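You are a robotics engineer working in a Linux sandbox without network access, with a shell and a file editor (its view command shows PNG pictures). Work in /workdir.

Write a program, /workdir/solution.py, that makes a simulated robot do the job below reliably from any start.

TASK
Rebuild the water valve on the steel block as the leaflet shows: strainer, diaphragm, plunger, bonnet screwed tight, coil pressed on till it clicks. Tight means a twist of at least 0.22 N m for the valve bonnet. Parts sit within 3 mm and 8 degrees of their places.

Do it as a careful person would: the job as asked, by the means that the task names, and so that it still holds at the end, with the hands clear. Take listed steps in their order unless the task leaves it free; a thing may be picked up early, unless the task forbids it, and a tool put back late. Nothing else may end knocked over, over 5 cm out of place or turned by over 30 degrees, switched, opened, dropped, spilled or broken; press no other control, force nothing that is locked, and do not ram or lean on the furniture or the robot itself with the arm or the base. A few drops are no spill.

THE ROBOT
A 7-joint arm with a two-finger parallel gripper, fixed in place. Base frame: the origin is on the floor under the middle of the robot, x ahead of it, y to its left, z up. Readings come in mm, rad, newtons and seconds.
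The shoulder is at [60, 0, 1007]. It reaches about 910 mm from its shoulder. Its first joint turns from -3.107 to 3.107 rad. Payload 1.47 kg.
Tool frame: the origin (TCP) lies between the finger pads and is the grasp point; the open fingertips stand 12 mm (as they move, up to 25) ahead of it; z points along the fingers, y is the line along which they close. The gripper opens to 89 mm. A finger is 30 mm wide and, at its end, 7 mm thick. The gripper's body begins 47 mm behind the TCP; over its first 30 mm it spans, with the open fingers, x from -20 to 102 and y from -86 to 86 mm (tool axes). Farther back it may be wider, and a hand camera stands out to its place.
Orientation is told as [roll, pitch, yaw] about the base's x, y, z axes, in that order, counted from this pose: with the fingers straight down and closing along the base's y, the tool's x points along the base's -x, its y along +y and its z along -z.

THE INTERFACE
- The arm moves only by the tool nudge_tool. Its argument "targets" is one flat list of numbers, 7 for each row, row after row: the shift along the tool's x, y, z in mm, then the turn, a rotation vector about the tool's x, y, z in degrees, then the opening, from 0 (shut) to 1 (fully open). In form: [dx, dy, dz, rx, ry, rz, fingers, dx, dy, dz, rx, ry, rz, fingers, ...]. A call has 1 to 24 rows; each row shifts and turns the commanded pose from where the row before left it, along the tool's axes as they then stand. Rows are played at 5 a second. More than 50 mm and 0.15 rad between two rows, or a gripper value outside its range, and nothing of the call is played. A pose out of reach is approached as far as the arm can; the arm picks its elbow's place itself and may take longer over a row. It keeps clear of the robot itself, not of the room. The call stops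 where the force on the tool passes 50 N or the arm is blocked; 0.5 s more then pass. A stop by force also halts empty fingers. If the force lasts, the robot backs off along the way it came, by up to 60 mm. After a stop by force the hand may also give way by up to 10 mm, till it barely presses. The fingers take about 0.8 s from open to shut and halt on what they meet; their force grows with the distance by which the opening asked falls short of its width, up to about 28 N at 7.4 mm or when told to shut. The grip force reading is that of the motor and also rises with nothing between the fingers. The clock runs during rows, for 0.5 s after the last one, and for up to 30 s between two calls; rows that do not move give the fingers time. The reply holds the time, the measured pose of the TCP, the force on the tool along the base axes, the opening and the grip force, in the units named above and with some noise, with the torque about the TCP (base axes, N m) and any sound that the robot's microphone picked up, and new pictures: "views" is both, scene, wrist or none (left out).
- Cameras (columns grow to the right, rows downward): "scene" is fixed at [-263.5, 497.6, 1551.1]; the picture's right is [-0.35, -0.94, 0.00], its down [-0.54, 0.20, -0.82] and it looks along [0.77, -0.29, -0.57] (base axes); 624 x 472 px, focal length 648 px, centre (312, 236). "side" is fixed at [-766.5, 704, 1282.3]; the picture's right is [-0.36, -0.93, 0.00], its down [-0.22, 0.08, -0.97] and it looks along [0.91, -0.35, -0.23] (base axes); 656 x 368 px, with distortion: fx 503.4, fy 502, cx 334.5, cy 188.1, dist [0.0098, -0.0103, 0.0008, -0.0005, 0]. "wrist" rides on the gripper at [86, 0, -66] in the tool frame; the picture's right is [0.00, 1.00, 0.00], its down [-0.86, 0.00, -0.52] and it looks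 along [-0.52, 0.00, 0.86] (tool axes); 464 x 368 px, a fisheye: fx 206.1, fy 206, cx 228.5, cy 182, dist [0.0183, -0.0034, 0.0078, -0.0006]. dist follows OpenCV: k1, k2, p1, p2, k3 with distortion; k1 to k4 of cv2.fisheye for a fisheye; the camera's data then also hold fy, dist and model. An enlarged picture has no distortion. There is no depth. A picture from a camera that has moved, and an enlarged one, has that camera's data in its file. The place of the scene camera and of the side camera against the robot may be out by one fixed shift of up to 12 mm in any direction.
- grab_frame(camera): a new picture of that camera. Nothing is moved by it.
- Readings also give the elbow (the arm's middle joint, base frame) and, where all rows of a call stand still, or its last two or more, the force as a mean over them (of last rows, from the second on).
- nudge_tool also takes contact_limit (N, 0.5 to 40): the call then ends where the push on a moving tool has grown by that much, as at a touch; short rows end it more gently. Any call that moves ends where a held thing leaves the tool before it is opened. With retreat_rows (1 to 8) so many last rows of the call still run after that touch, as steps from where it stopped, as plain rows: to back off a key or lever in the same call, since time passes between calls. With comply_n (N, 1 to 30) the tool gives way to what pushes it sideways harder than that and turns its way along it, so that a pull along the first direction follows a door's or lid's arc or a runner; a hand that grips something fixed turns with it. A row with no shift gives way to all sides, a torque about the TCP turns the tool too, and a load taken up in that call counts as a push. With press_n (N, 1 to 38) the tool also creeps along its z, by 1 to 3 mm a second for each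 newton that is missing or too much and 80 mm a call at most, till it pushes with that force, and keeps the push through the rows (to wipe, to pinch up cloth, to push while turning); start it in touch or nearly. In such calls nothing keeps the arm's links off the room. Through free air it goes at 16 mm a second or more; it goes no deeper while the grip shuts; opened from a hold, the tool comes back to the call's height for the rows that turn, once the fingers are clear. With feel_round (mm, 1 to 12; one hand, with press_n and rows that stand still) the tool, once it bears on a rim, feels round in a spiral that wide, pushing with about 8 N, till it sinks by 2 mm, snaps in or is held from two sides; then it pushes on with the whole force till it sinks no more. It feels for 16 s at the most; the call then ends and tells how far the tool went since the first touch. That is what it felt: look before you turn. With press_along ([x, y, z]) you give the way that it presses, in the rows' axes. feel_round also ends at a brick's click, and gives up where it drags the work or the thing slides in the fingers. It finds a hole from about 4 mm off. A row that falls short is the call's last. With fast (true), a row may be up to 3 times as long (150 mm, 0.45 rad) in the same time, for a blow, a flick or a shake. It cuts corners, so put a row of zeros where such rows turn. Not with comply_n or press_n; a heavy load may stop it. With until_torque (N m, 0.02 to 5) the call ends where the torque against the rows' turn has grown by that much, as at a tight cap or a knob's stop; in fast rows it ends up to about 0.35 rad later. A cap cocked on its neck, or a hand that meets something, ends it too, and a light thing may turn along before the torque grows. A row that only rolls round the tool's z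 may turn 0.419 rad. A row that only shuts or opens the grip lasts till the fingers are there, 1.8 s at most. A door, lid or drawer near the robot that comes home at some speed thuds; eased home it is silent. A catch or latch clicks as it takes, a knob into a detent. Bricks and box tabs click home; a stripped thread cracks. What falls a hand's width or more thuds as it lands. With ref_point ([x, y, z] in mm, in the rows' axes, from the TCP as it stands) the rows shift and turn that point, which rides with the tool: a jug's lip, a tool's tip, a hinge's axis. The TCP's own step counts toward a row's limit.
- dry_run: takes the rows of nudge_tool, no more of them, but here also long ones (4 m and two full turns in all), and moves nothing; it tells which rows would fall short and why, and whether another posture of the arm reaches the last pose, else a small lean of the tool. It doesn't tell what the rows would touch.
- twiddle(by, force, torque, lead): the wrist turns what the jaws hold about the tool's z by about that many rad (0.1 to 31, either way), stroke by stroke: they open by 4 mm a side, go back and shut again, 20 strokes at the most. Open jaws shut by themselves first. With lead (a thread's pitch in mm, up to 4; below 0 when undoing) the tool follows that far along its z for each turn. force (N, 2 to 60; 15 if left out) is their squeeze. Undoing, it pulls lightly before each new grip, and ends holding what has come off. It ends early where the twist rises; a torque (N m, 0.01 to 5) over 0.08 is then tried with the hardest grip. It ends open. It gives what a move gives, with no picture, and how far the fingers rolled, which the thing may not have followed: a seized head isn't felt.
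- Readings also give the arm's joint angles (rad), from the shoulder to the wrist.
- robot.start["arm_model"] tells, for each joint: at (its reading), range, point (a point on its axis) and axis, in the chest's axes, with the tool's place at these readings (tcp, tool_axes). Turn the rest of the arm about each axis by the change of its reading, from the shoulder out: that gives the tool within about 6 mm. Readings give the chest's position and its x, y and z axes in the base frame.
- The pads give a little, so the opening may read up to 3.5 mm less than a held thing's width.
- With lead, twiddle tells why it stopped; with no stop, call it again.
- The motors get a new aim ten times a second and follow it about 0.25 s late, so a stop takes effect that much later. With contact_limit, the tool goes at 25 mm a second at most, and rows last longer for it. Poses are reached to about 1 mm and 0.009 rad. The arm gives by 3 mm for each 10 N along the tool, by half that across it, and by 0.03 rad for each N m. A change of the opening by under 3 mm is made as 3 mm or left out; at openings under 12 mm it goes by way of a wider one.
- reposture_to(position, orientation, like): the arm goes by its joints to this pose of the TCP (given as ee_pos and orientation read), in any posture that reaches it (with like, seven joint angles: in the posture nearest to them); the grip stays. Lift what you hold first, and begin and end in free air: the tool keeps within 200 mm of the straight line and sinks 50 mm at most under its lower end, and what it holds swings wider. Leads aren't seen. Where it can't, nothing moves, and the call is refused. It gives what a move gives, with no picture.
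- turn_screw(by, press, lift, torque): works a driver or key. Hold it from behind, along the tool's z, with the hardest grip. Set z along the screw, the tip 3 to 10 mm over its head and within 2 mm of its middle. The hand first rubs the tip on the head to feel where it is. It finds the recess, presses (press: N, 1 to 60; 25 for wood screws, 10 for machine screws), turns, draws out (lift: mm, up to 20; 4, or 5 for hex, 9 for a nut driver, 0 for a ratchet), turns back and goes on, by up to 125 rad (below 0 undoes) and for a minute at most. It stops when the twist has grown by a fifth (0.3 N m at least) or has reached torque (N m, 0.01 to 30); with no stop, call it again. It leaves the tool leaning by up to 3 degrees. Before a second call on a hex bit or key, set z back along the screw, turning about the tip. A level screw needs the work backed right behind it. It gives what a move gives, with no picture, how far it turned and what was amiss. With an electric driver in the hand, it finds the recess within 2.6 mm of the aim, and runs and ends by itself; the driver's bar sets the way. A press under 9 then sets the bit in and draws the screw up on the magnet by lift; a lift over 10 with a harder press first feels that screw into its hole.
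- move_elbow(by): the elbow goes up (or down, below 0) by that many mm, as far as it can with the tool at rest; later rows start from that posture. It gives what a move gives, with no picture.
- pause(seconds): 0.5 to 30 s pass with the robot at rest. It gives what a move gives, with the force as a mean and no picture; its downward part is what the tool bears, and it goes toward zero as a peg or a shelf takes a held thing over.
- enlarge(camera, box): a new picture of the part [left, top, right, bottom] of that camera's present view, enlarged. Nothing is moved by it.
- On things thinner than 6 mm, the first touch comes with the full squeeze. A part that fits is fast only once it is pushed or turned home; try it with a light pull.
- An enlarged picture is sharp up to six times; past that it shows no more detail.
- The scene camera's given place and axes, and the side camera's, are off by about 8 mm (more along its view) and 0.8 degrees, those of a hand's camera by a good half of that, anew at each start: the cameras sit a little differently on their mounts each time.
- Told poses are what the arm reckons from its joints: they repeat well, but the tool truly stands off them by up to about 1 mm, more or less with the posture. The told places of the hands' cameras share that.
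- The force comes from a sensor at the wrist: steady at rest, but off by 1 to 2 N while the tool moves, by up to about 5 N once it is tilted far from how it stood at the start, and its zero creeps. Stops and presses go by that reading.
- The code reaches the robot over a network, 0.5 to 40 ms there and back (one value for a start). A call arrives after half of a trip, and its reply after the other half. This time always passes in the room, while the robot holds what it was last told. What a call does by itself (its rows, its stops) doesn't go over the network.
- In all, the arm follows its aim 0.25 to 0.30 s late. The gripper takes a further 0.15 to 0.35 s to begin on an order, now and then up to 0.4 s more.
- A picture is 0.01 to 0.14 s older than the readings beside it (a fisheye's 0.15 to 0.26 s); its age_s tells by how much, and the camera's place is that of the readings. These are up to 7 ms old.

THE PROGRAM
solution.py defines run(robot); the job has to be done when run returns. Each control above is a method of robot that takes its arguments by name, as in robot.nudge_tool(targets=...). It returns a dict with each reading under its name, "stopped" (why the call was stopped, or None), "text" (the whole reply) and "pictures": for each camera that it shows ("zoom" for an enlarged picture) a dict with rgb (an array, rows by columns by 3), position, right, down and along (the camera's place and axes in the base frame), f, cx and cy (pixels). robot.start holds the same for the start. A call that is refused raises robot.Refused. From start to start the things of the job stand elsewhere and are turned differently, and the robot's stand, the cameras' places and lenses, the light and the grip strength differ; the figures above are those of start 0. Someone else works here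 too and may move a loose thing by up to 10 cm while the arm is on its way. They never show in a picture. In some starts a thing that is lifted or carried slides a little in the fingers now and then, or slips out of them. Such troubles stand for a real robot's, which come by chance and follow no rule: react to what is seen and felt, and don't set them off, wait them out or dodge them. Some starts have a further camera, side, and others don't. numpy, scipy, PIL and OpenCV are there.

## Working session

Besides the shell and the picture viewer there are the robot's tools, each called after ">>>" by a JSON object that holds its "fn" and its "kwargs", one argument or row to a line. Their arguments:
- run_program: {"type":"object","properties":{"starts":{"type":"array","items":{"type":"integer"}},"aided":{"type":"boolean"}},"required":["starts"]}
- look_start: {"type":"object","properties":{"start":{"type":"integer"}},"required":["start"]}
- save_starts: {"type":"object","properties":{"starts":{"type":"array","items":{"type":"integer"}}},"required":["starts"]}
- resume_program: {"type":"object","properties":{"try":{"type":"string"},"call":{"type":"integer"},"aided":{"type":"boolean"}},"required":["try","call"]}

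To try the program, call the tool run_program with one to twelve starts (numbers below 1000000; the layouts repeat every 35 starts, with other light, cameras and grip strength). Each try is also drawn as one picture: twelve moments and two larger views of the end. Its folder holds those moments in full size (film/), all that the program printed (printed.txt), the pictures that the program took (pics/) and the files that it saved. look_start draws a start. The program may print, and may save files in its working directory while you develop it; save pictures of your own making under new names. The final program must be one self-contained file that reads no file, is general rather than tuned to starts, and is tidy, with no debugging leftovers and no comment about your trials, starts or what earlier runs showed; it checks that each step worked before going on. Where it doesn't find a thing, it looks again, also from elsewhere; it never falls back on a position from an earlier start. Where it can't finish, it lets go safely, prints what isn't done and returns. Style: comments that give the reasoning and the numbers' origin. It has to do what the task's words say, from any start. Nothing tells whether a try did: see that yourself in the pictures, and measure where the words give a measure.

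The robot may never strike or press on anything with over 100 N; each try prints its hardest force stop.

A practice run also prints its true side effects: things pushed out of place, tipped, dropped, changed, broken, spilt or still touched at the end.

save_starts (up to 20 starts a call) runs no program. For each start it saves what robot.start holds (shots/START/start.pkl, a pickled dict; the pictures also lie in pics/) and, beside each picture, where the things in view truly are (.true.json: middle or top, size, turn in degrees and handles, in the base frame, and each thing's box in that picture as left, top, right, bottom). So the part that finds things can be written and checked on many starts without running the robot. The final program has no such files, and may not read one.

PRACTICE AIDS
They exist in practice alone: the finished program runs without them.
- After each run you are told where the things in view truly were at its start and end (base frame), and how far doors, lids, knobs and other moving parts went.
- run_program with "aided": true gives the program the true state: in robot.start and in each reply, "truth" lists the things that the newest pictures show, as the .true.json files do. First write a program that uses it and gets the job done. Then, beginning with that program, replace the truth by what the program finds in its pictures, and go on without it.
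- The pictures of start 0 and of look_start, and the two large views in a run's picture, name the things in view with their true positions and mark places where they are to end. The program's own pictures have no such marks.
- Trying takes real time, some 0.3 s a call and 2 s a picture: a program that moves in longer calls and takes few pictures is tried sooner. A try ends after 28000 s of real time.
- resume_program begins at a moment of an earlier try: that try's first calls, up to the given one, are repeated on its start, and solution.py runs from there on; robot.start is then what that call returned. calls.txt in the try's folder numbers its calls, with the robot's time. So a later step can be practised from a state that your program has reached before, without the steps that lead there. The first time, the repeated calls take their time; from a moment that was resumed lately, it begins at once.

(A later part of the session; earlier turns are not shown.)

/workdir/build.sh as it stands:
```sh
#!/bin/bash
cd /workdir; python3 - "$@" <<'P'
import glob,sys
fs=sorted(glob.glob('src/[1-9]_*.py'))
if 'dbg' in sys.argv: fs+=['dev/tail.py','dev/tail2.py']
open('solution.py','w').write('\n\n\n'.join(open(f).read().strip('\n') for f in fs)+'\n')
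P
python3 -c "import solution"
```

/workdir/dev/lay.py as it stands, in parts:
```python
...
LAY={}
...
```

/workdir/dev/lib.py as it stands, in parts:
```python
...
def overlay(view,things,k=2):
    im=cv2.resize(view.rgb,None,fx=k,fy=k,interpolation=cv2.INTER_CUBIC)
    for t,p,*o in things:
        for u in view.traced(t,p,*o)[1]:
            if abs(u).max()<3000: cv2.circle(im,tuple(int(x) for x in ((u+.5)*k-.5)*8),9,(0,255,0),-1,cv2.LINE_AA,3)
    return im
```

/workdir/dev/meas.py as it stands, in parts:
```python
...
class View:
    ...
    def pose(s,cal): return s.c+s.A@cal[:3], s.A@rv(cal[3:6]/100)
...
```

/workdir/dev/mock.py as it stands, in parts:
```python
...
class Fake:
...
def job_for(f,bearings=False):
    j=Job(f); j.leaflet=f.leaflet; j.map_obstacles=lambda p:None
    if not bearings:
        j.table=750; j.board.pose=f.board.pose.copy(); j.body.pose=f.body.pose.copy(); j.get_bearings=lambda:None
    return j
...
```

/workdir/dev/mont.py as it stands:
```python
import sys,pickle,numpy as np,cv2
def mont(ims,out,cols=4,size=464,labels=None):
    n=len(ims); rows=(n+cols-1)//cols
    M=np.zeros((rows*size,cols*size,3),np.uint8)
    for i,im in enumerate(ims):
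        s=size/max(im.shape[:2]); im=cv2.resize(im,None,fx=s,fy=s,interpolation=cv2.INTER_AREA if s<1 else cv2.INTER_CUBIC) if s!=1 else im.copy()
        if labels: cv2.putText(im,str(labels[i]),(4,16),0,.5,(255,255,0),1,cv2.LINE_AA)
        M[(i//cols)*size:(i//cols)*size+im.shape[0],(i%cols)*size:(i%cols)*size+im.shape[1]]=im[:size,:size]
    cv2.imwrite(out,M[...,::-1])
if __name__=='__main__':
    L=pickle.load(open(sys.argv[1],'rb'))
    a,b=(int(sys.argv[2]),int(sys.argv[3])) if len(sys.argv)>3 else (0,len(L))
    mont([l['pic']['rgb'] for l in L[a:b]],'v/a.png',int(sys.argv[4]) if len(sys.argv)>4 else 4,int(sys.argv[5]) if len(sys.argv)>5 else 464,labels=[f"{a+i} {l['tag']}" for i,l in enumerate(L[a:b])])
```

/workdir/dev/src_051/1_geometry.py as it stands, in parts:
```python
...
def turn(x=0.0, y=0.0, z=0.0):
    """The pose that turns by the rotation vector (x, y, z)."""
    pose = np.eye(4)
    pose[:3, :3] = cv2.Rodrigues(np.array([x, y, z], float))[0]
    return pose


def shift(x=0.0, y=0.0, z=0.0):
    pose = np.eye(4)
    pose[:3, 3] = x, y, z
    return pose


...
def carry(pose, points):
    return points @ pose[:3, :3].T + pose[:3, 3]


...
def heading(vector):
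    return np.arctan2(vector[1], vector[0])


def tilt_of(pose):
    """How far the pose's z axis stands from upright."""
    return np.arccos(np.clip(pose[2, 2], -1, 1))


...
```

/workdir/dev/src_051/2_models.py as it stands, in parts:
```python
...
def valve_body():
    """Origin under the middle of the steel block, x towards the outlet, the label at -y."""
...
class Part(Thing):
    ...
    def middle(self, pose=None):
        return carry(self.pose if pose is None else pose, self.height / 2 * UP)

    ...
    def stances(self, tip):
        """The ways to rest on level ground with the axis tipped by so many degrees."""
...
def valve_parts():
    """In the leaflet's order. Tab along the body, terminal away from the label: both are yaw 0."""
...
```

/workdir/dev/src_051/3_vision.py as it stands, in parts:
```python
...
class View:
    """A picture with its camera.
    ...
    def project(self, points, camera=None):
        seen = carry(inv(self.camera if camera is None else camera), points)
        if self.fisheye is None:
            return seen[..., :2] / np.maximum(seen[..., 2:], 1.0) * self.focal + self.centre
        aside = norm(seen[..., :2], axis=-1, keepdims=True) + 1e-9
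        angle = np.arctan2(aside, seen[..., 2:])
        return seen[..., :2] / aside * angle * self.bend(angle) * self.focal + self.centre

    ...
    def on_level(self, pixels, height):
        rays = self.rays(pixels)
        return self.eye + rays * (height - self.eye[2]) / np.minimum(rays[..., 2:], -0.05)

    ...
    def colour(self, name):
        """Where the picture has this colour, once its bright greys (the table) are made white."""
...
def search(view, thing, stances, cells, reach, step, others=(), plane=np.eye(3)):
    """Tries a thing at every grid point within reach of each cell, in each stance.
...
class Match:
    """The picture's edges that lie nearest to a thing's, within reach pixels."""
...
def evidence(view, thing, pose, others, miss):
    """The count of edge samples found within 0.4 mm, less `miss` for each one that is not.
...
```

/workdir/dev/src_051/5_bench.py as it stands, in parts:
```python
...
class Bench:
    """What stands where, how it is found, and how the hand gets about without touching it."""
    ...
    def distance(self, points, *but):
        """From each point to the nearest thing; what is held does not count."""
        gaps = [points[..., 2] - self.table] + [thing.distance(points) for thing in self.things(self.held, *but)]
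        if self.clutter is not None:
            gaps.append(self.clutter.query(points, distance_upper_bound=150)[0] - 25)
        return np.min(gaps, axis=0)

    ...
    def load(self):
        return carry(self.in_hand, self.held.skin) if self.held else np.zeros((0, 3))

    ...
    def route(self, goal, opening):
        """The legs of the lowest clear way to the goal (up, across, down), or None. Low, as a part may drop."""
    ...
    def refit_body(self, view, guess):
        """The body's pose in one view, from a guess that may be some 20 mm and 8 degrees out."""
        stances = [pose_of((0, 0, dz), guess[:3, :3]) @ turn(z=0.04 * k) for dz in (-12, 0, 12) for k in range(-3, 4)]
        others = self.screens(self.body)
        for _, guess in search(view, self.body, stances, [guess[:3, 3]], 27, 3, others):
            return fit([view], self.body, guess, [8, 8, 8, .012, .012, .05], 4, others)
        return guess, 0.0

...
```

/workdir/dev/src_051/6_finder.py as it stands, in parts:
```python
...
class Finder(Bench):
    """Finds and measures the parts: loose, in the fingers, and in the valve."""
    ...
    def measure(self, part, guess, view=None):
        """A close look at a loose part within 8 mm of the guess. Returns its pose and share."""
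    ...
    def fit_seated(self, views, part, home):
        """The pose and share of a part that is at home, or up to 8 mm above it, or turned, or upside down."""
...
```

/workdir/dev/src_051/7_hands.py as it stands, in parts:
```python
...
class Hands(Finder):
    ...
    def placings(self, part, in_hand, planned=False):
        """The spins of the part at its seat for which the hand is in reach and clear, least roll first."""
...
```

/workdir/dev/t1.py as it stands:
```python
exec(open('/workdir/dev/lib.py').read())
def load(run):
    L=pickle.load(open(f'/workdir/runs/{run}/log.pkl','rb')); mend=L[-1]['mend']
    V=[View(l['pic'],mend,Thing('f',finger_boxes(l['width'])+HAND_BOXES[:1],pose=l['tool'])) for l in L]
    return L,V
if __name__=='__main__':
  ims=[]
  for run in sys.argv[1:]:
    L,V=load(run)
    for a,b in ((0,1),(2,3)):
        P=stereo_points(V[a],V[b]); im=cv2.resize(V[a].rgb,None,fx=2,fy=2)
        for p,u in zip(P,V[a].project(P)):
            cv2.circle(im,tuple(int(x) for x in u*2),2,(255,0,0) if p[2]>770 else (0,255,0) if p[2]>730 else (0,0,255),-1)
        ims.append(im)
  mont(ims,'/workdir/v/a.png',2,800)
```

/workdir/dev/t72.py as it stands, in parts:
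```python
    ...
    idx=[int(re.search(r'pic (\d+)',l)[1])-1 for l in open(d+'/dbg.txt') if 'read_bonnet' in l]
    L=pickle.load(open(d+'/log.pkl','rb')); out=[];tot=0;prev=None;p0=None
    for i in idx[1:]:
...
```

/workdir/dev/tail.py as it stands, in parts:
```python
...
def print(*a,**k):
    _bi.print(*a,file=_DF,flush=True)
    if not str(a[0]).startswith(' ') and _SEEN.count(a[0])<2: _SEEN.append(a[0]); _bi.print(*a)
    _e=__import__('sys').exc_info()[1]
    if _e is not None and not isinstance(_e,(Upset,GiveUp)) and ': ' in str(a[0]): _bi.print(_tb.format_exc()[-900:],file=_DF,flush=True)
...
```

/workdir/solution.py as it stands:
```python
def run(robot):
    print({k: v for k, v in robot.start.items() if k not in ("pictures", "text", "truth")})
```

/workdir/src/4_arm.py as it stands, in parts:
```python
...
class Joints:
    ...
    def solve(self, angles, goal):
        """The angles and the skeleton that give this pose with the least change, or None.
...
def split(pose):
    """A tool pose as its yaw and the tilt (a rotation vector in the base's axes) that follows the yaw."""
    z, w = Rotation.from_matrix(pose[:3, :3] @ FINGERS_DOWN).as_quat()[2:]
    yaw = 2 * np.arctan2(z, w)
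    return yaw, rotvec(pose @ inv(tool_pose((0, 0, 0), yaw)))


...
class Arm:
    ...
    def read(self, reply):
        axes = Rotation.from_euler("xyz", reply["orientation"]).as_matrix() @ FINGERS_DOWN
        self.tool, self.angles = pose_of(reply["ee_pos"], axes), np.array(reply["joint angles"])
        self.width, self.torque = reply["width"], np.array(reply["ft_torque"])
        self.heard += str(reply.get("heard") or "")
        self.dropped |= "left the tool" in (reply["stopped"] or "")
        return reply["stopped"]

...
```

>>> {"fn": "resume_program", "kwargs": {
  "try": "059_start213",
  "call": 76,
  "aided": true
}}

```text
start 213: the program ran to its end; ended at 133 s after 0 calls; force stops 0; side effects: wv strainer is still touched; picture: runs/062_start213/film.png
truly, at the start (base frame, mm): water valve body middle [721.0, 209.0, 778.0], turned 137.0 degrees; inlet strainer middle [539.0, 317.0, 759.0], turned 1.0 degrees; valve diaphragm middle [491.0, 273.0, 768.0], turned -25.0 degrees; valve plunger middle [418.0, 237.0, 772.0], turned 79.0 degrees; valve bonnet middle [511.0, 193.0, 781.0], turned -13.0 degrees; solenoid coil middle [430.0, 189.0, 772.0], turned -27.0 degrees; valve parts board middle [488.0, 226.0, 757.0], turned 171.0 degrees; water valve leaflet middle [693.0, -10.0, 883.0], turned 179.0 degrees
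truly, at the end (base frame, mm): water valve body middle [721.0, 209.0, 778.0], turned 137.0 degrees; inlet strainer middle [537.0, 322.0, 790.0], turned -138.0 degrees; valve diaphragm middle [491.0, 273.0, 768.0], turned -25.0 degrees; valve plunger middle [418.0, 237.0, 772.0], turned 79.0 degrees; valve bonnet middle [511.0, 193.0, 781.0], turned -13.0 degrees; solenoid coil middle [430.0, 189.0, 772.0], turned -27.0 degrees; valve parts board middle [488.0, 226.0, 757.0], turned 171.0 degrees; water valve leaflet middle [693.0, -10.0, 883.0], turned 179.0 degrees
{'stopped': None, 't': 132.7, 'ee_pos': [534.3, 319.4, 817.6], 'orientation': [-0.005, 0.0, -2.414], 'wrist_force': [0.1, -0.1, -0.4], 'ft_torque': [0.0, 0.02, -0.01], 'width': 4.0, 'finger_force': 21.6, 'joint angles': [0.639, 0.515, -0.056, 1.789, 0.044, 0.84, -0.164], 'elbow': [213.9, 111.0, 1236.2], 'chest position': [0.2, 0.0, 1007.1], 'chest axes': [[1.0, 0.0, 0.0], [0.0, 1.0, 0.0], [0.0, 0.0, 1.0]], '4.13 times; it has an f, cx and cy of its own': '', 'arm_model': {'at': [0.65136, 0.03037, 0.05149, 1.86663, -0.00262, 1.24302, -2.43945], 'range': [[-3.05433, 3.05433], [-2.02458, 2.05949], [-3.05433, 3.05433], [-0.05236, 3.15905], [-3.05433, 3.05433], [-1.65806, 3.10669], [-3.05433, 3.05433]], 'point': [[60.0, 0.0, 0.0], [60.0, 0.0, 0.0], [67.1, 5.4, 292.9], [107.1, 39.3, 291.3], [373.6, 265.1, 255.0], [373.6, 265.1, 255.0], [431.7, 314.3, 158.1]], 'axis': [[0.0, 0.0, 1.0], [-0.6062, 0.7953, 0.0], [0.0241, 0.0184, 0.9995], [-0.6463, 0.7631, 0.0016], [0.7225, 0.6126, -0.3204], [-0.647, 0.7625, -0.0009], [0.0019, 0.0004, -1.0]], 'slides': [False, False, False, False, False, False, False], 'tcp': [432.0, 314.4, 8.3], 'tool_axes': [[-1.0, -0.0015, -0.0019], [-0.0015, 1.0, 0.0004], [0.0019, 0.0004, -1.0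]]}}
```

```bash
cd /workdir; cat dev/lib.py; ./build.sh; cat dev/ed.py; cat dev/t70.py | head -40
```

```text
import glob,sys,pickle,time,os
sys.path.insert(0,'/workdir/dev')
exec(''.join(open(f).read() for f in sorted(glob.glob('/workdir/src/[1-9]_*.py'))))
from mont import mont
from lay import LAY
np.set_printoptions(precision=2,suppress=True,linewidth=160)
def overlay(view,things,k=2):
    im=cv2.resize(view.rgb,None,fx=k,fy=k,interpolation=cv2.INTER_CUBIC)
    for t,p,*o in things:
        for u in view.traced(t,p,*o)[1]:
            if abs(u).max()<3000: cv2.circle(im,tuple(int(x) for x in ((u+.5)*k-.5)*8),9,(0,255,0),-1,cv2.LINE_AA,3)
    return im
def sub(f,a,b,c=1):
    f='/workdir/src/'+f; s=open(f).read(); assert s.count(a)>=1,(f,a); open(f,'w').write(s.replace(a,b,c))
def block(f,a,b,new):
    f='/workdir/src/'+f; s=open(f).read(); i=s.index(a); j=s.index(b,i) if b else len(s); open(f,'w').write(s[:i]+new+s[j:])
import pickle,sys,numpy as np
sys.path.insert(0,'/workdir')
import solution as S
from solution import *
import builtins; print=builtins.print
st=pickle.load(open('/workdir/shots/104/start.pkl','rb'))
J=Joints(st)
P=np.array([[ -1.  ,   0.04,  -0.08, 585.49],[ -0.09,  -0.48,   0.87,  46.83],[  0.  ,   0.87,   0.49, 749.83],[0,0,0,1]])
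lf=Thing('l',[Box((-276,144),(0,310),(-130,3))],pose=P)
for q in [-0.527, 0.237, 1.051, 1.906, -0.234, 1.124, 2.714],[-0.691, 1.018, 1.367, 1.632, -0.819, 1.356, -0.225],[-0.66, 1.288, 1.466, 1.452, -0.995, 1.501, -1.557]:
    t,p,a=J.forward(np.array(q)); sk=J.skeleton(t,p,a)
    print(t[:3,3]); print(np.c_[sk,lf.distance(sk)].round())
    print('hand',lf.distance(carry(t,hand_skin(40))).min())
print(carry(P,np.array([[144,310,0],[-276,310,0],[144,0,0]])))
```

```bash
cd /workdir; cat dev/lay.py; cat > dev/t81.py <<'P'
exec(open('/workdir/dev/mock.py').read().split("if __name__")[0])
def T(c,y,t=0): return dict(centre=c,yaw=y,tilt=t)
LAY[213]=dict(body=T([721,209,778],137),strainer=T([539,317,763],1),diaphragm=T([491,273,768],-25),plunger=T([418,237,772],79),bonnet=T([511,193,781],-13,90),coil=T([430,189,772],-27),board=T([488,226,757],171),leaflet=T([693,-10,883],179))
f=Fake(213); j=job_for(f)
for a,b in zip(j.parts,f.parts): a.pose=b.pose.copy()
arm=j.arm
arm.read({'stopped': None,'ee_pos': [534.3, 319.4, 817.6], 'orientation': [-0.005, 0.0, -2.414],'ft_torque': [0.0, 0.02, -0.01], 'width': 4.0,'joint angles': [0.639, 0.515, -0.056, 1.789, 0.044, 0.84, -0.164]})
arm.aim=arm.tool
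p=j.parts[0]; p.pose=shift(537,322,790-13.3)@turn(z=-138*DEG); j.held=p; j.in_hand=inv(arm.tool)@p.pose
print(j.in_hand)
print(list(j.placings(p,j.in_hand)),list(j.placings(p,j.in_hand,True)))
home=j.body.pose@p.seat
for spin in 0,np.pi:
  for h in 0,21:
    g=home@shift(z=h)@turn(z=spin)@inv(j.in_hand); s=arm.joints.solve(arm.angles,g)
    print(spin,h,g[:3,3],s and s[0],s and j.distance(s[1]).min(), j.route(g,4) is not None)
P
cd dev; python3 t81.py
```

```text
import json,pickle,os,numpy as np
LAY={}
for s in range(35):
    if not os.path.exists(f'/workdir/shots/{s}/start.pkl'): continue
    T={}
    for c in ('scene','wrist','side'):
        f=f'/workdir/shots/{s}/pics/000_{c}.true.json'
        if os.path.exists(f):
            for t in json.load(open(f))['things']: T[t['name'].split()[-1]]=t
    LAY[s]=T
[[-1.    0.01 -0.    3.75]
 [ 0.01  1.   -0.    0.06]
 [-0.   -0.   -1.   40.9 ]
 [ 0.    0.    0.    1.  ]]
[np.float64(0.0)] []
0 0 [748.89 182.82 832.9 ] [ 0.4   1.12 -0.36  0.74  0.33  1.32  0.91] 191.1223952615114 False
0 21 [748.89 182.82 853.9 ] [ 0.39  1.11 -0.36  0.69  0.33  1.38  0.91] 191.03794728560788 True
3.141592653589793 0 [754.54 177.89 832.9 ] [ 0.19  1.18  0.18  0.6  -0.17  1.38 -2.09] 131.9569606641755 False
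3.141592653589793 21 [754.54 177.89 853.9 ] None None False
```

```bash
cd /workdir; ls runs/*/log.pkl | wc -l; ls runs/*/log.pkl | sed 's#runs/##; s#/log.pkl##' | tr '\n' ' '; df -h . | tail -1; grep -c "left the tool\|not as it was" runs/059*/printed.txt runs/028*/printed.txt | tr '\n' ' '; cat dev/show.py; cat dev/hook_topple.py
```

```text
130
004_start0 005_start19 005_start3 006_start19 007_start19 008_start19 009_start19 010_start19 011_start19 012_start19 013_start19 014_start19 015_start19 016_start19 017_start3 017_start30 018_start0 018_start19 021_start1 021_start2 021_start3 021_start4 021_start5 021_start6 021_start7 021_start8 022_start4 023_start1 023_start10 023_start11 023_start12 023_start13 023_start14 023_start15 023_start16 023_start17 023_start3 023_start4 023_start9 024_start1 024_start10 024_start11 024_start12 024_start13 024_start3 024_start4 024_start9 026_start11 026_start12 026_start13 026_start14 026_start15 026_start16 026_start17 026_start4 027_start18 027_start21 027_start22 027_start23 027_start24 027_start25 027_start26 027_start27 027_start28 027_start29 027_start30 027_start31 029_start38 029_start40 029_start41 029_start69 030_start103 030_start30 030_start38 030_start41 030_start44 030_start69 031_start7 031_start9 032_start10 032_start13 032_start2 032_start3 032_start4 032_start5 033_start104 033_start2 033_start5 033_start71 033_start73 033_start76 033_start80 033_start85 033_start95 033_start96 033_start97 033_start99 034_start95 035_start108 035_start138 035_start46 035_start48 035_start57 035_start60 035_start63 035_start72 041_start1 041_start104 041_start138 041_start2 041_start29 041_start4 041_start60 041_start72 041_start85 041_start96 041_start97 041_start99 043_start1 043_start10 043_start104 043_start108 043_start2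 043_start28 043_start30 043_start4 043_start60 043_start72 043_start85 043_start99 /dev/vda        252G   18G   65G  21% /
runs/059_start210/printed.txt:4 runs/059_start213/printed.txt:1 runs/059_start215/printed.txt:1 runs/059_start217/printed.txt:0 runs/059_start219/printed.txt:0 runs/059_start222/printed.txt:0 runs/059_start224/printed.txt:2 runs/059_start226/printed.txt:0 runs/059_start228/printed.txt:1 runs/059_start232/printed.txt:0 runs/059_start236/printed.txt:3 runs/059_start241/printed.txt:1 runs/028_start35/printed.txt:0 runs/028_start36/printed.txt:1 runs/028_start37/printed.txt:0 runs/028_start38/printed.txt:0 runs/028_start40/printed.txt:1 runs/028_start41/printed.txt:1 runs/028_start42/printed.txt:1 runs/028_start43/printed.txt:0 runs/028_start44/printed.txt:0 runs/028_start45/printed.txt:0 runs/028_start54/printed.txt:0 runs/028_start67/printed.txt:0 from t1 import *
# show.py run i j ... : pictures with their best fit drawn
L,V=load(sys.argv[1]); ims=[];lab=[]
P={p.name:p for p in valve_parts()}; P['valve body']=valve_body()
idx=[]
for a in sys.argv[2:]:
    idx+=list(range(int(a.split('-')[0]),int(a.split('-')[-1])+1))
for i in idx:
    l=L[i]; v=V[i]; F=l['fits'] or (L[i+2]['fits'] if i+2<len(L) and len(L[i+2]['fits'])==3 else [])
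    th=[]
    if F:
        f=max(F,key=lambda f:f['share']); oth=[]
        for n,p in f['others']:
            if n in P: o=__import__('copy').copy(P[n]); o.pose=p; oth.append(o)
        t=P[f['name']]; t.squeeze=l['width']/16 if f['name']=='diaphragm' and l['width']<15 else 1
        th=[(t,f['pose'],oth)]
    ims.append(overlay(v,th)); lab.append(f"{i} "+(f"{f['name']} {f['share']:.2f}" if F else ''))
n=len(ims); c=2 if n<=4 else 3 if n<=6 else 4 if n<=12 else 6
mont(ims,'/workdir/v/a.png',c,1800//c if c>2 else 700,lab)

_inst=Job.install; _once=set()
def _lay(self,part,case):
    self.survey(part)
    if not stands(part): return
    grips=[(p,w) for p,w in self.top_grips(part) if part.name!='diaphragm' or (inv(p)@part.pose)[0,2]<-.35]
    if part.name=='coil': grips=[(p,w) for p,w in grips if ((inv(p)@part.pose)[0,1]>0)==(case==1)]
    if self.grab(part,grips):
        self.see_in_hand()
        self.handy=lambda p:False; g=self.ground; self.ground=lambda p:g(p)+(12 if part.name!='coil' else 0)
        try: self.put_down([pose_of((0,0,0),FINGERS_DOWN)@turn(y=a*DEG) for a in (62,56,50)],self.free_spots())
        finally: del self.handy,self.ground
        self.stand_clear(); at=part.middle(); self.arm.zoom(at,60)
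        print('TOPPLED',part.name,case,_tr(part.name),'pic',len(_LOG))
        part.pose=None; self.lost_at=at
        if part.name=='coil' and case==2:
            self.survey(part); part.pose=part.ways_up(part.pose)[1]; part.alike=False
            try:
                if is_lying(part.pose) and self.grab(part,self.side_grips(part)):
                    self.put_down(self.upright_holds(), self.free_spots(self.taken_from))
                    self.stand_clear(); self.arm.zoom(part.middle(),60); print('FLIPPED',_tr(part.name))
            finally: part.alike=True
def _topple(self,part):
    if part.name in _TOPPLE and part.name not in _once:
        _once.add(part.name); _lay(self,part,int(abs(self.robot.start['ee_pos'][0])*10+.5)%3)
    _inst(self,part)
Job.install=_topple
_TOPPLE='diaphragm','plunger','coil'
```

```bash
cd /workdir; cat > dev/t82.py <<'P'
exec(open('/workdir/dev/lib.py').read())
import json
P={p.name:p for p in valve_parts()}
def frac(v,part,pose):
    mask=np.zeros(v.rgb.shape[:2],np.uint8)
    cv2.fillConvexPoly(mask,cv2.convexHull(np.round(v.project(carry(pose,part.skin))).astype(np.int32)),1)
    return v.colour(part.colour)[mask>0].mean()
R={}
for f in sorted(glob.glob('/workdir/runs/0[34]*/log.pkl')):
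    L=pickle.load(open(f,'rb')); out=[]
    for i,l in enumerate(L):
        F=[x for x in l['fits'] if list(x['doubt'])==SEAT_DOUBT]
        if not F: continue
        b=max(F,key=lambda x:x['share']); part=P[b['name']]
        if not part.colour: continue
        fr=[frac(View(L[k]['pic'],L[k]['mend']),part,b['pose']) for k in (i-2,i)]
        R.setdefault(part.name,[]).append((b['share'],*fr,f.split('/')[-2],i))
    del L
for n,r in R.items():
    a=np.array([x[:3] for x in r]); print(n,len(r),np.percentile(a,[0,5,50,100],axis=0))
    for x in sorted(r,key=lambda x:max(x[1:3]))[:4]: print('  ',x)
    for x in sorted(r,key=lambda x:x[0])[:4]: print('  s',x)
P
cd dev; python3 t82.py
```

```text
strainer 107 [[0.76 0.22 0.17]
 [0.85 0.23 0.22]
 [0.92 0.26 0.38]
 [0.97 0.46 0.49]]
   (np.float64(0.9434523839653388), np.float64(0.22914619342158507), np.float64(0.2474302496328928), '033_start73', 38)
   (np.float64(0.9183843838257417), np.float64(0.25472279836313694), np.float64(0.2260860998916363), '030_start69', 38)
   (np.float64(0.8772539191064875), np.float64(0.2518354504137047), np.float64(0.25528247057085157), '032_start10', 38)
   (np.float64(0.940676792449357), np.float64(0.2571343104995513), np.float64(0.19869583508624317), '035_start46', 47)
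  s (np.float64(0.7633891061919679), np.float64(0.21614420062695924), np.float64(0.4276305942224218), '030_start103', 54)
  s (np.float64(0.8149018712333771), np.float64(0.2205711263881544), np.float64(0.4086392421356124), '030_start103', 39)
  s (np.float64(0.8291653298493407), np.float64(0.22373440560882565), np.float64(0.4570622549488381), '030_start69', 50)
  s (np.float64(0.830374310296718), np.float64(0.35973405916737317), np.float64(0.35075075075075074), '030_start38', 58)
diaphragm 55 [[0.79 0.34 0.27]
 [0.92 0.45 0.29]
 [0.95 0.54 0.36]
 [0.97 0.62 0.46]]
   (np.float64(0.9224383324860057), np.float64(0.340776344609394), np.float64(0.3494181281757089), '033_start97', 61)
   (np.float64(0.9442631098458366), np.float64(0.389473381625848), np.float64(0.3208085682339787), '030_start30', 60)
   (np.float64(0.9560087364961725), np.float64(0.42127237774840803), np.float64(0.40669595515830936), '035_start48', 75)
   (np.float64(0.9510184702094103), np.float64(0.4570690380340083), np.float64(0.408237378210806), '041_start29', 48)
  s (np.float64(0.7913108160610135), np.float64(0.5855681780324483), np.float64(0.42466639958088076), '043_start104', 57)
  s (np.float64(0.8966240166392508), np.float64(0.5319628360650678), np.float64(0.3613399231191653), '030_start69', 61)
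  s (np.float64(0.9224383324860057), np.float64(0.340776344609394), np.float64(0.3494181281757089), '033_start97', 61)
  s (np.float64(0.9226219486333472), np.float64(0.4713387747443475), np.float64(0.3087558997942636), '035_start46', 67)
coil 95 [[0.71 0.5  0.29]
 [0.76 0.51 0.37]
 [0.9  0.54 0.51]
 [0.96 0.61 0.65]]
   (np.float64(0.9319619422174935), np.float64(0.4952759287094696), np.float64(0.46067719277180763), '032_start4', 169)
   (np.float64(0.8594409452517089), np.float64(0.5120180204054591), np.float64(0.41968821159572606), '043_start85', 182)
   (np.float64(0.9093352506918031), np.float64(0.5148551588879171), np.float64(0.4140341562693567), '043_start85', 170)
   (np.float64(0.9255681381434542), np.float64(0.5179309762889208), np.float64(0.49660424540365433), '035_start46', 136)
  s (np.float64(0.7098474621223777), np.float64(0.5163468917881812), np.float64(0.6238292248462909), '043_start30', 148)
  s (np.float64(0.7314829509938356), np.float64(0.537696720105898), np.float64(0.5349880837685715), '032_start4', 146)
  s (np.float64(0.7437702239116076), np.float64(0.49741551800800354), np.float64(0.6010017628788091), '032_start3', 160)
  s (np.float64(0.7563011569453557), np.float64(0.5154263725692297), np.float64(0.6526024942125308), '030_start30', 113)
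```

```bash
cd /workdir; cat > dev/t83.py <<'P'
exec(open('/workdir/dev/lib.py').read())
import json,copy
names=['strainer','diaphragm','plunger','bonnet','coil']
def frac(v,part,pose):
    mask=np.zeros(v.rgb.shape[:2],np.uint8)
    cv2.fillConvexPoly(mask,cv2.convexHull(np.round(v.project(carry(pose,part.skin))).astype(np.int32)),1)
    return v.colour(part.colour)[mask>0].mean() if part.colour else 1
R={};N={}
for f in sorted(glob.glob('/workdir/runs/0[34]*/log.pkl')):
    L=pickle.load(open(f,'rb')); done=set()
    for i,l in enumerate(L):
        F=[x for x in l['fits'] if list(x['doubt'])==SEAT_DOUBT]
        if not F: continue
        b=max(F,key=lambda x:x['share']); R.setdefault(b['name'],[]).append(b['share'])
        k=names.index(b['name'])+1
        if k==5 or k in done or b['share']<.6: continue
        done.add(k)
        parts=valve_parts(); body=valve_body(); P={p.name:p for p in parts}; P['valve body']=body
        oth=[]
        for n,p in b['others']:
            if n in P: P[n].pose=p; oth.append(P[n])
        parts[k-1].pose=b['pose']; oth.append(parts[k-1]); part=parts[k]; oth=[o for o in oth if o is not part]
        vs=[View(L[j]['pic'],L[j]['mend']) for j in ((i-3,i-1) if k in(1,3,4) else (i-2,i))]
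        me=type('x',(),dict(screens=lambda s,p:oth,turn_key=Finder.turn_key))()
        pose,share=Finder.fit_seated(me,vs,part,body.pose@part.seat)
        N.setdefault(part.name,[]).append((share,*[frac(v,part,pose) for v in vs]))
    del L
for n,r in R.items(): print(n,len(r),np.sort(r)[:6],np.median(r))
for n,r in N.items(): print('empty',n,len(r),np.percentile(r,[50,90,100],axis=0))
P
cd dev; python3 t83.py
```

```text
strainer 107 [0.76 0.81 0.83 0.83 0.84 0.85] 0.919126702272564
diaphragm 55 [0.79 0.9  0.92 0.92 0.92 0.93] 0.952990307944141
plunger 56 [0.36 0.78 0.83 0.84 0.86 0.87] 0.9169792828495562
bonnet 55 [0.7  0.71 0.73 0.73 0.74 0.74] 0.8018939289309239
coil 95 [0.71 0.73 0.74 0.76 0.76 0.77] 0.8979632137754345
empty diaphragm 56 [[0.38 0.18 0.16]
 [0.46 0.23 0.24]
 [0.53 0.26 0.32]]
empty plunger 55 [[0.34 1.   1.  ]
 [0.42 1.   1.  ]
 [0.51 1.   1.  ]]
empty bonnet 55 [[0.16 1.   1.  ]
 [0.23 1.   1.  ]
 [0.28 1.   1.  ]]
empty coil 55 [[0.28 0.   0.  ]
 [0.34 0.   0.  ]
 [0.43 0.   0.  ]]
```

```bash
cd /workdir; cat > dev/pics.py <<'P'
import json
def pic(run,n):
    f=glob.glob(f'/workdir/runs/{run}/pics/{n:03d}_*.json')[0]; d=json.load(open(f)); d['rgb']=cv2.imread(f[:-4]+'png')[...,::-1].copy(); return d
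P
cat > dev/t84.py <<'P'
exec(open('/workdir/dev/lib.py').read()); exec(open('/workdir/dev/pics.py').read())
print({k:v for k,v in pic('059_start213',138).items() if k!='rgb'})
body=valve_body(); parts=valve_parts(); body.pose=shift(721,209,750)@turn(z=137*DEG); vs=[]
me=type('x',(),dict(screens=lambda s,*p:[body] if p[0] is not body else [],turn_key=Finder.turn_key))()
for n in 137,140:
    v=View(pic('059_start213',n)); p,s=Bench.refit_body(me,v,body.pose); print(s,p[:3,3])
    w=View(pic('059_start213',n+1)); w.told=body.pose@inv(p)@w.told; vs.append(w)
part=parts[0]; pose,share=Finder.fit_seated(me,vs,part,body.pose@part.seat); print(share,(inv(body.pose@part.seat)@pose))
for v in vs: print(evidence(v,part.key,pose,[body],0),len(Match(v,part.key,pose,1.5,[body]).sought))
P
cd dev; python3 t84.py
```

```text
{'position': [775.2, 161.6, 973.9], 'right': [-0.6684, -0.7438, 0.0002], 'down': [-0.6382, 0.5738, 0.5132], 'along': [-0.3818, 0.3429, -0.8583], 'f': 1214.5, 'cx': 248.7, 'cy': 721.3, 'age_s': 0.235}Traceback (most recent call last):
  File "/workdir/dev/t84.py", line 6, in <module>
    v=View(pic('059_start213',n)); p,s=Bench.refit_body(me,v,body.pose); print(s,p[:3,3])
                                       ~~~~~~~~~~~~~~~~^^^^^^^^^^^^^^^^
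  File "<string>", line 1086, in refit_body
AttributeError: 'x' object has no attribute 'body'
```

```bash
cd /workdir/dev; sed -i 's/turn_key=Finder.turn_key/turn_key=Finder.turn_key,body=body/' t84.py; python3 t84.py
```

```text
{'position': [775.2, 161.6, 973.9], 'right': [-0.6684, -0.7438, 0.0002], 'down': [-0.6382, 0.5738, 0.5132], 'along': [-0.3818, 0.3429, -0.8583], 'f': 1214.5, 'cx': 248.7, 'cy': 721.3, 'age_s': 0.235}
0.7790526706957713 [722.68 211.26 748.49]
0.7408705335061393 [722.23 212.72 748.87]
0.4580285765944936 [[ 1.    0.05 -0.03 -0.07]
 [-0.05  1.    0.04 -0.21]
 [ 0.04 -0.04  1.   -0.37]
 [ 0.    0.    0.    1.  ]]
11 47
8 45
```

```bash
cd /workdir; cp -r src dev/src_059; cat > dev/t85.py <<'P'
exec(open('/workdir/dev/lib.py').read()); exec(open('/workdir/dev/pics.py').read())
body=valve_body(); parts=valve_parts(); body.pose=shift(2000,209,750)
class Me(Finder):
    def __init__(s): pass
    def screens(s,*p): return []
me=Me(); me.body=body
part=parts[0]; ims=[];lab=[]
for n in 78,80,90,97,99,102:
    v=View(pic('059_start241',n)); b=v.colour('blue'); ys,xs=np.nonzero(b); c=v.on_level(np.array([xs.mean(),ys.mean()]),766); cell=np.r_[c[:2],758]
    t=time.time(); res=[]
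    for tip in range(0,181,15):
        for sc,p in search(v,part,part.stances(tip),[cell],12,1.5):
            q,sh=fit([v],part,p,[2,2,.5,.15,.15,.15],2,[],shift(*part.middle(p)))
            res.append((sh,sc,tip,q,p))
    print(n,round(time.time()-t,1),' '.join(f'{r[2]}:{r[1]:.2f}/{r[0]:.2f}' for r in res))
    r=max(res,key=lambda r:r[0]); m=me.measure(part,res[6][4],v); m0=me.measure(part,res[0][4],v); m2=me.measure(part,r[3],v)
    print('   best',part.middle(r[3]),tilt_of(r[3])/DEG,heading(r[3][:3,2])/DEG,'measure from 90',m[1],'from 0',m0[1],'from best',m2[1],tilt_of(m2[0])/DEG)
    ims.append(overlay(v,[(part,m2[0])])); lab.append(str(n))
mont(ims,'/workdir/v/a.png',3,500,lab)
P
cd dev; python3 t85.py
```

```text
78 2.7 0:0.45/0.28 15:0.51/0.32 30:0.55/0.42 45:0.54/0.28 60:0.45/0.30 75:0.42/0.35 90:0.44/0.27 105:0.54/0.56 120:0.63/0.74 135:0.61/0.61 150:0.59/0.42 165:0.56/0.59 180:0.51/0.40
   best [488.1  237.01 769.28] 116.04187887998323 -42.05271115295208 measure from 90 0.3027689198355477 from 0 0.2875858774498737 from best 0.876422304578262 115.79902018950932
80 2.5 0:0.44/0.21 15:0.51/0.34 30:0.55/0.42 45:0.54/0.29 60:0.45/0.27 75:0.42/0.30 90:0.45/0.26 105:0.53/0.53 120:0.63/0.72 135:0.60/0.65 150:0.59/0.48 165:0.55/0.59 180:0.51/0.42
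   best [488.04 237.   769.24] 115.98877009944854 -42.01183547579184 measure from 90 0.34443288430862196 from 0 0.287947124780698 from best 0.8648274167943197 115.8067619714713
90 2.6 0:0.44/0.23 15:0.50/0.23 30:0.55/0.45 45:0.53/0.29 60:0.46/0.41 75:0.43/0.33 90:0.45/0.32 105:0.53/0.52 120:0.63/0.74 135:0.61/0.62 150:0.59/0.43 165:0.55/0.59 180:0.51/0.48
   best [488.04 237.   769.24] 115.92720675395395 -41.971662480678724 measure from 90 0.24277951672306652 from 0 0.2579477337166088 from best 0.8763780456418155 115.79886570199426
97 2.8 0:0.54/0.30 15:0.53/0.26 30:0.56/0.41 45:0.51/0.20 60:0.49/0.45 75:0.46/0.29 90:0.41/0.12 105:0.58/0.76 120:0.62/0.74 135:0.54/0.34 150:0.62/0.59 165:0.63/0.51 180:0.56/0.33
   best [494.1  234.37 766.64] 114.33860059973966 -41.49711922020104 measure from 90 0.2904742528810581 from 0 0.3422224705204093 from best 0.8901158654459476 114.95663076291136
99 2.8 0:0.53/0.32 15:0.53/0.22 30:0.56/0.40 45:0.50/0.28 60:0.49/0.45 75:0.46/0.20 90:0.40/0.21 105:0.57/0.73 120:0.63/0.78 135:0.55/0.43 150:0.61/0.61 165:0.63/0.54 180:0.55/0.35
   best [493.78 235.5  769.3 ] 116.50731667589945 -42.32450621549646 measure from 90 0.16883727297818468 from 0 0.32546315226477346 from best 0.8950548529574277 115.4266362944197
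102 3.0 0:0.54/0.32 15:0.54/0.35 30:0.56/0.39 45:0.51/0.21 60:0.49/0.28 75:0.46/0.31 90:0.41/0.14 105:0.58/0.72 120:0.63/0.81 135:0.55/0.40 150:0.62/0.59 165:0.63/0.52 180:0.56/0.41
   best [493.82 235.44 769.29] 116.1073638496956 -42.26232333016309 measure from 90 0.22184241917112452 from 0 0.3362188054945021 from best 0.9146716807953947 115.42326516890552
```

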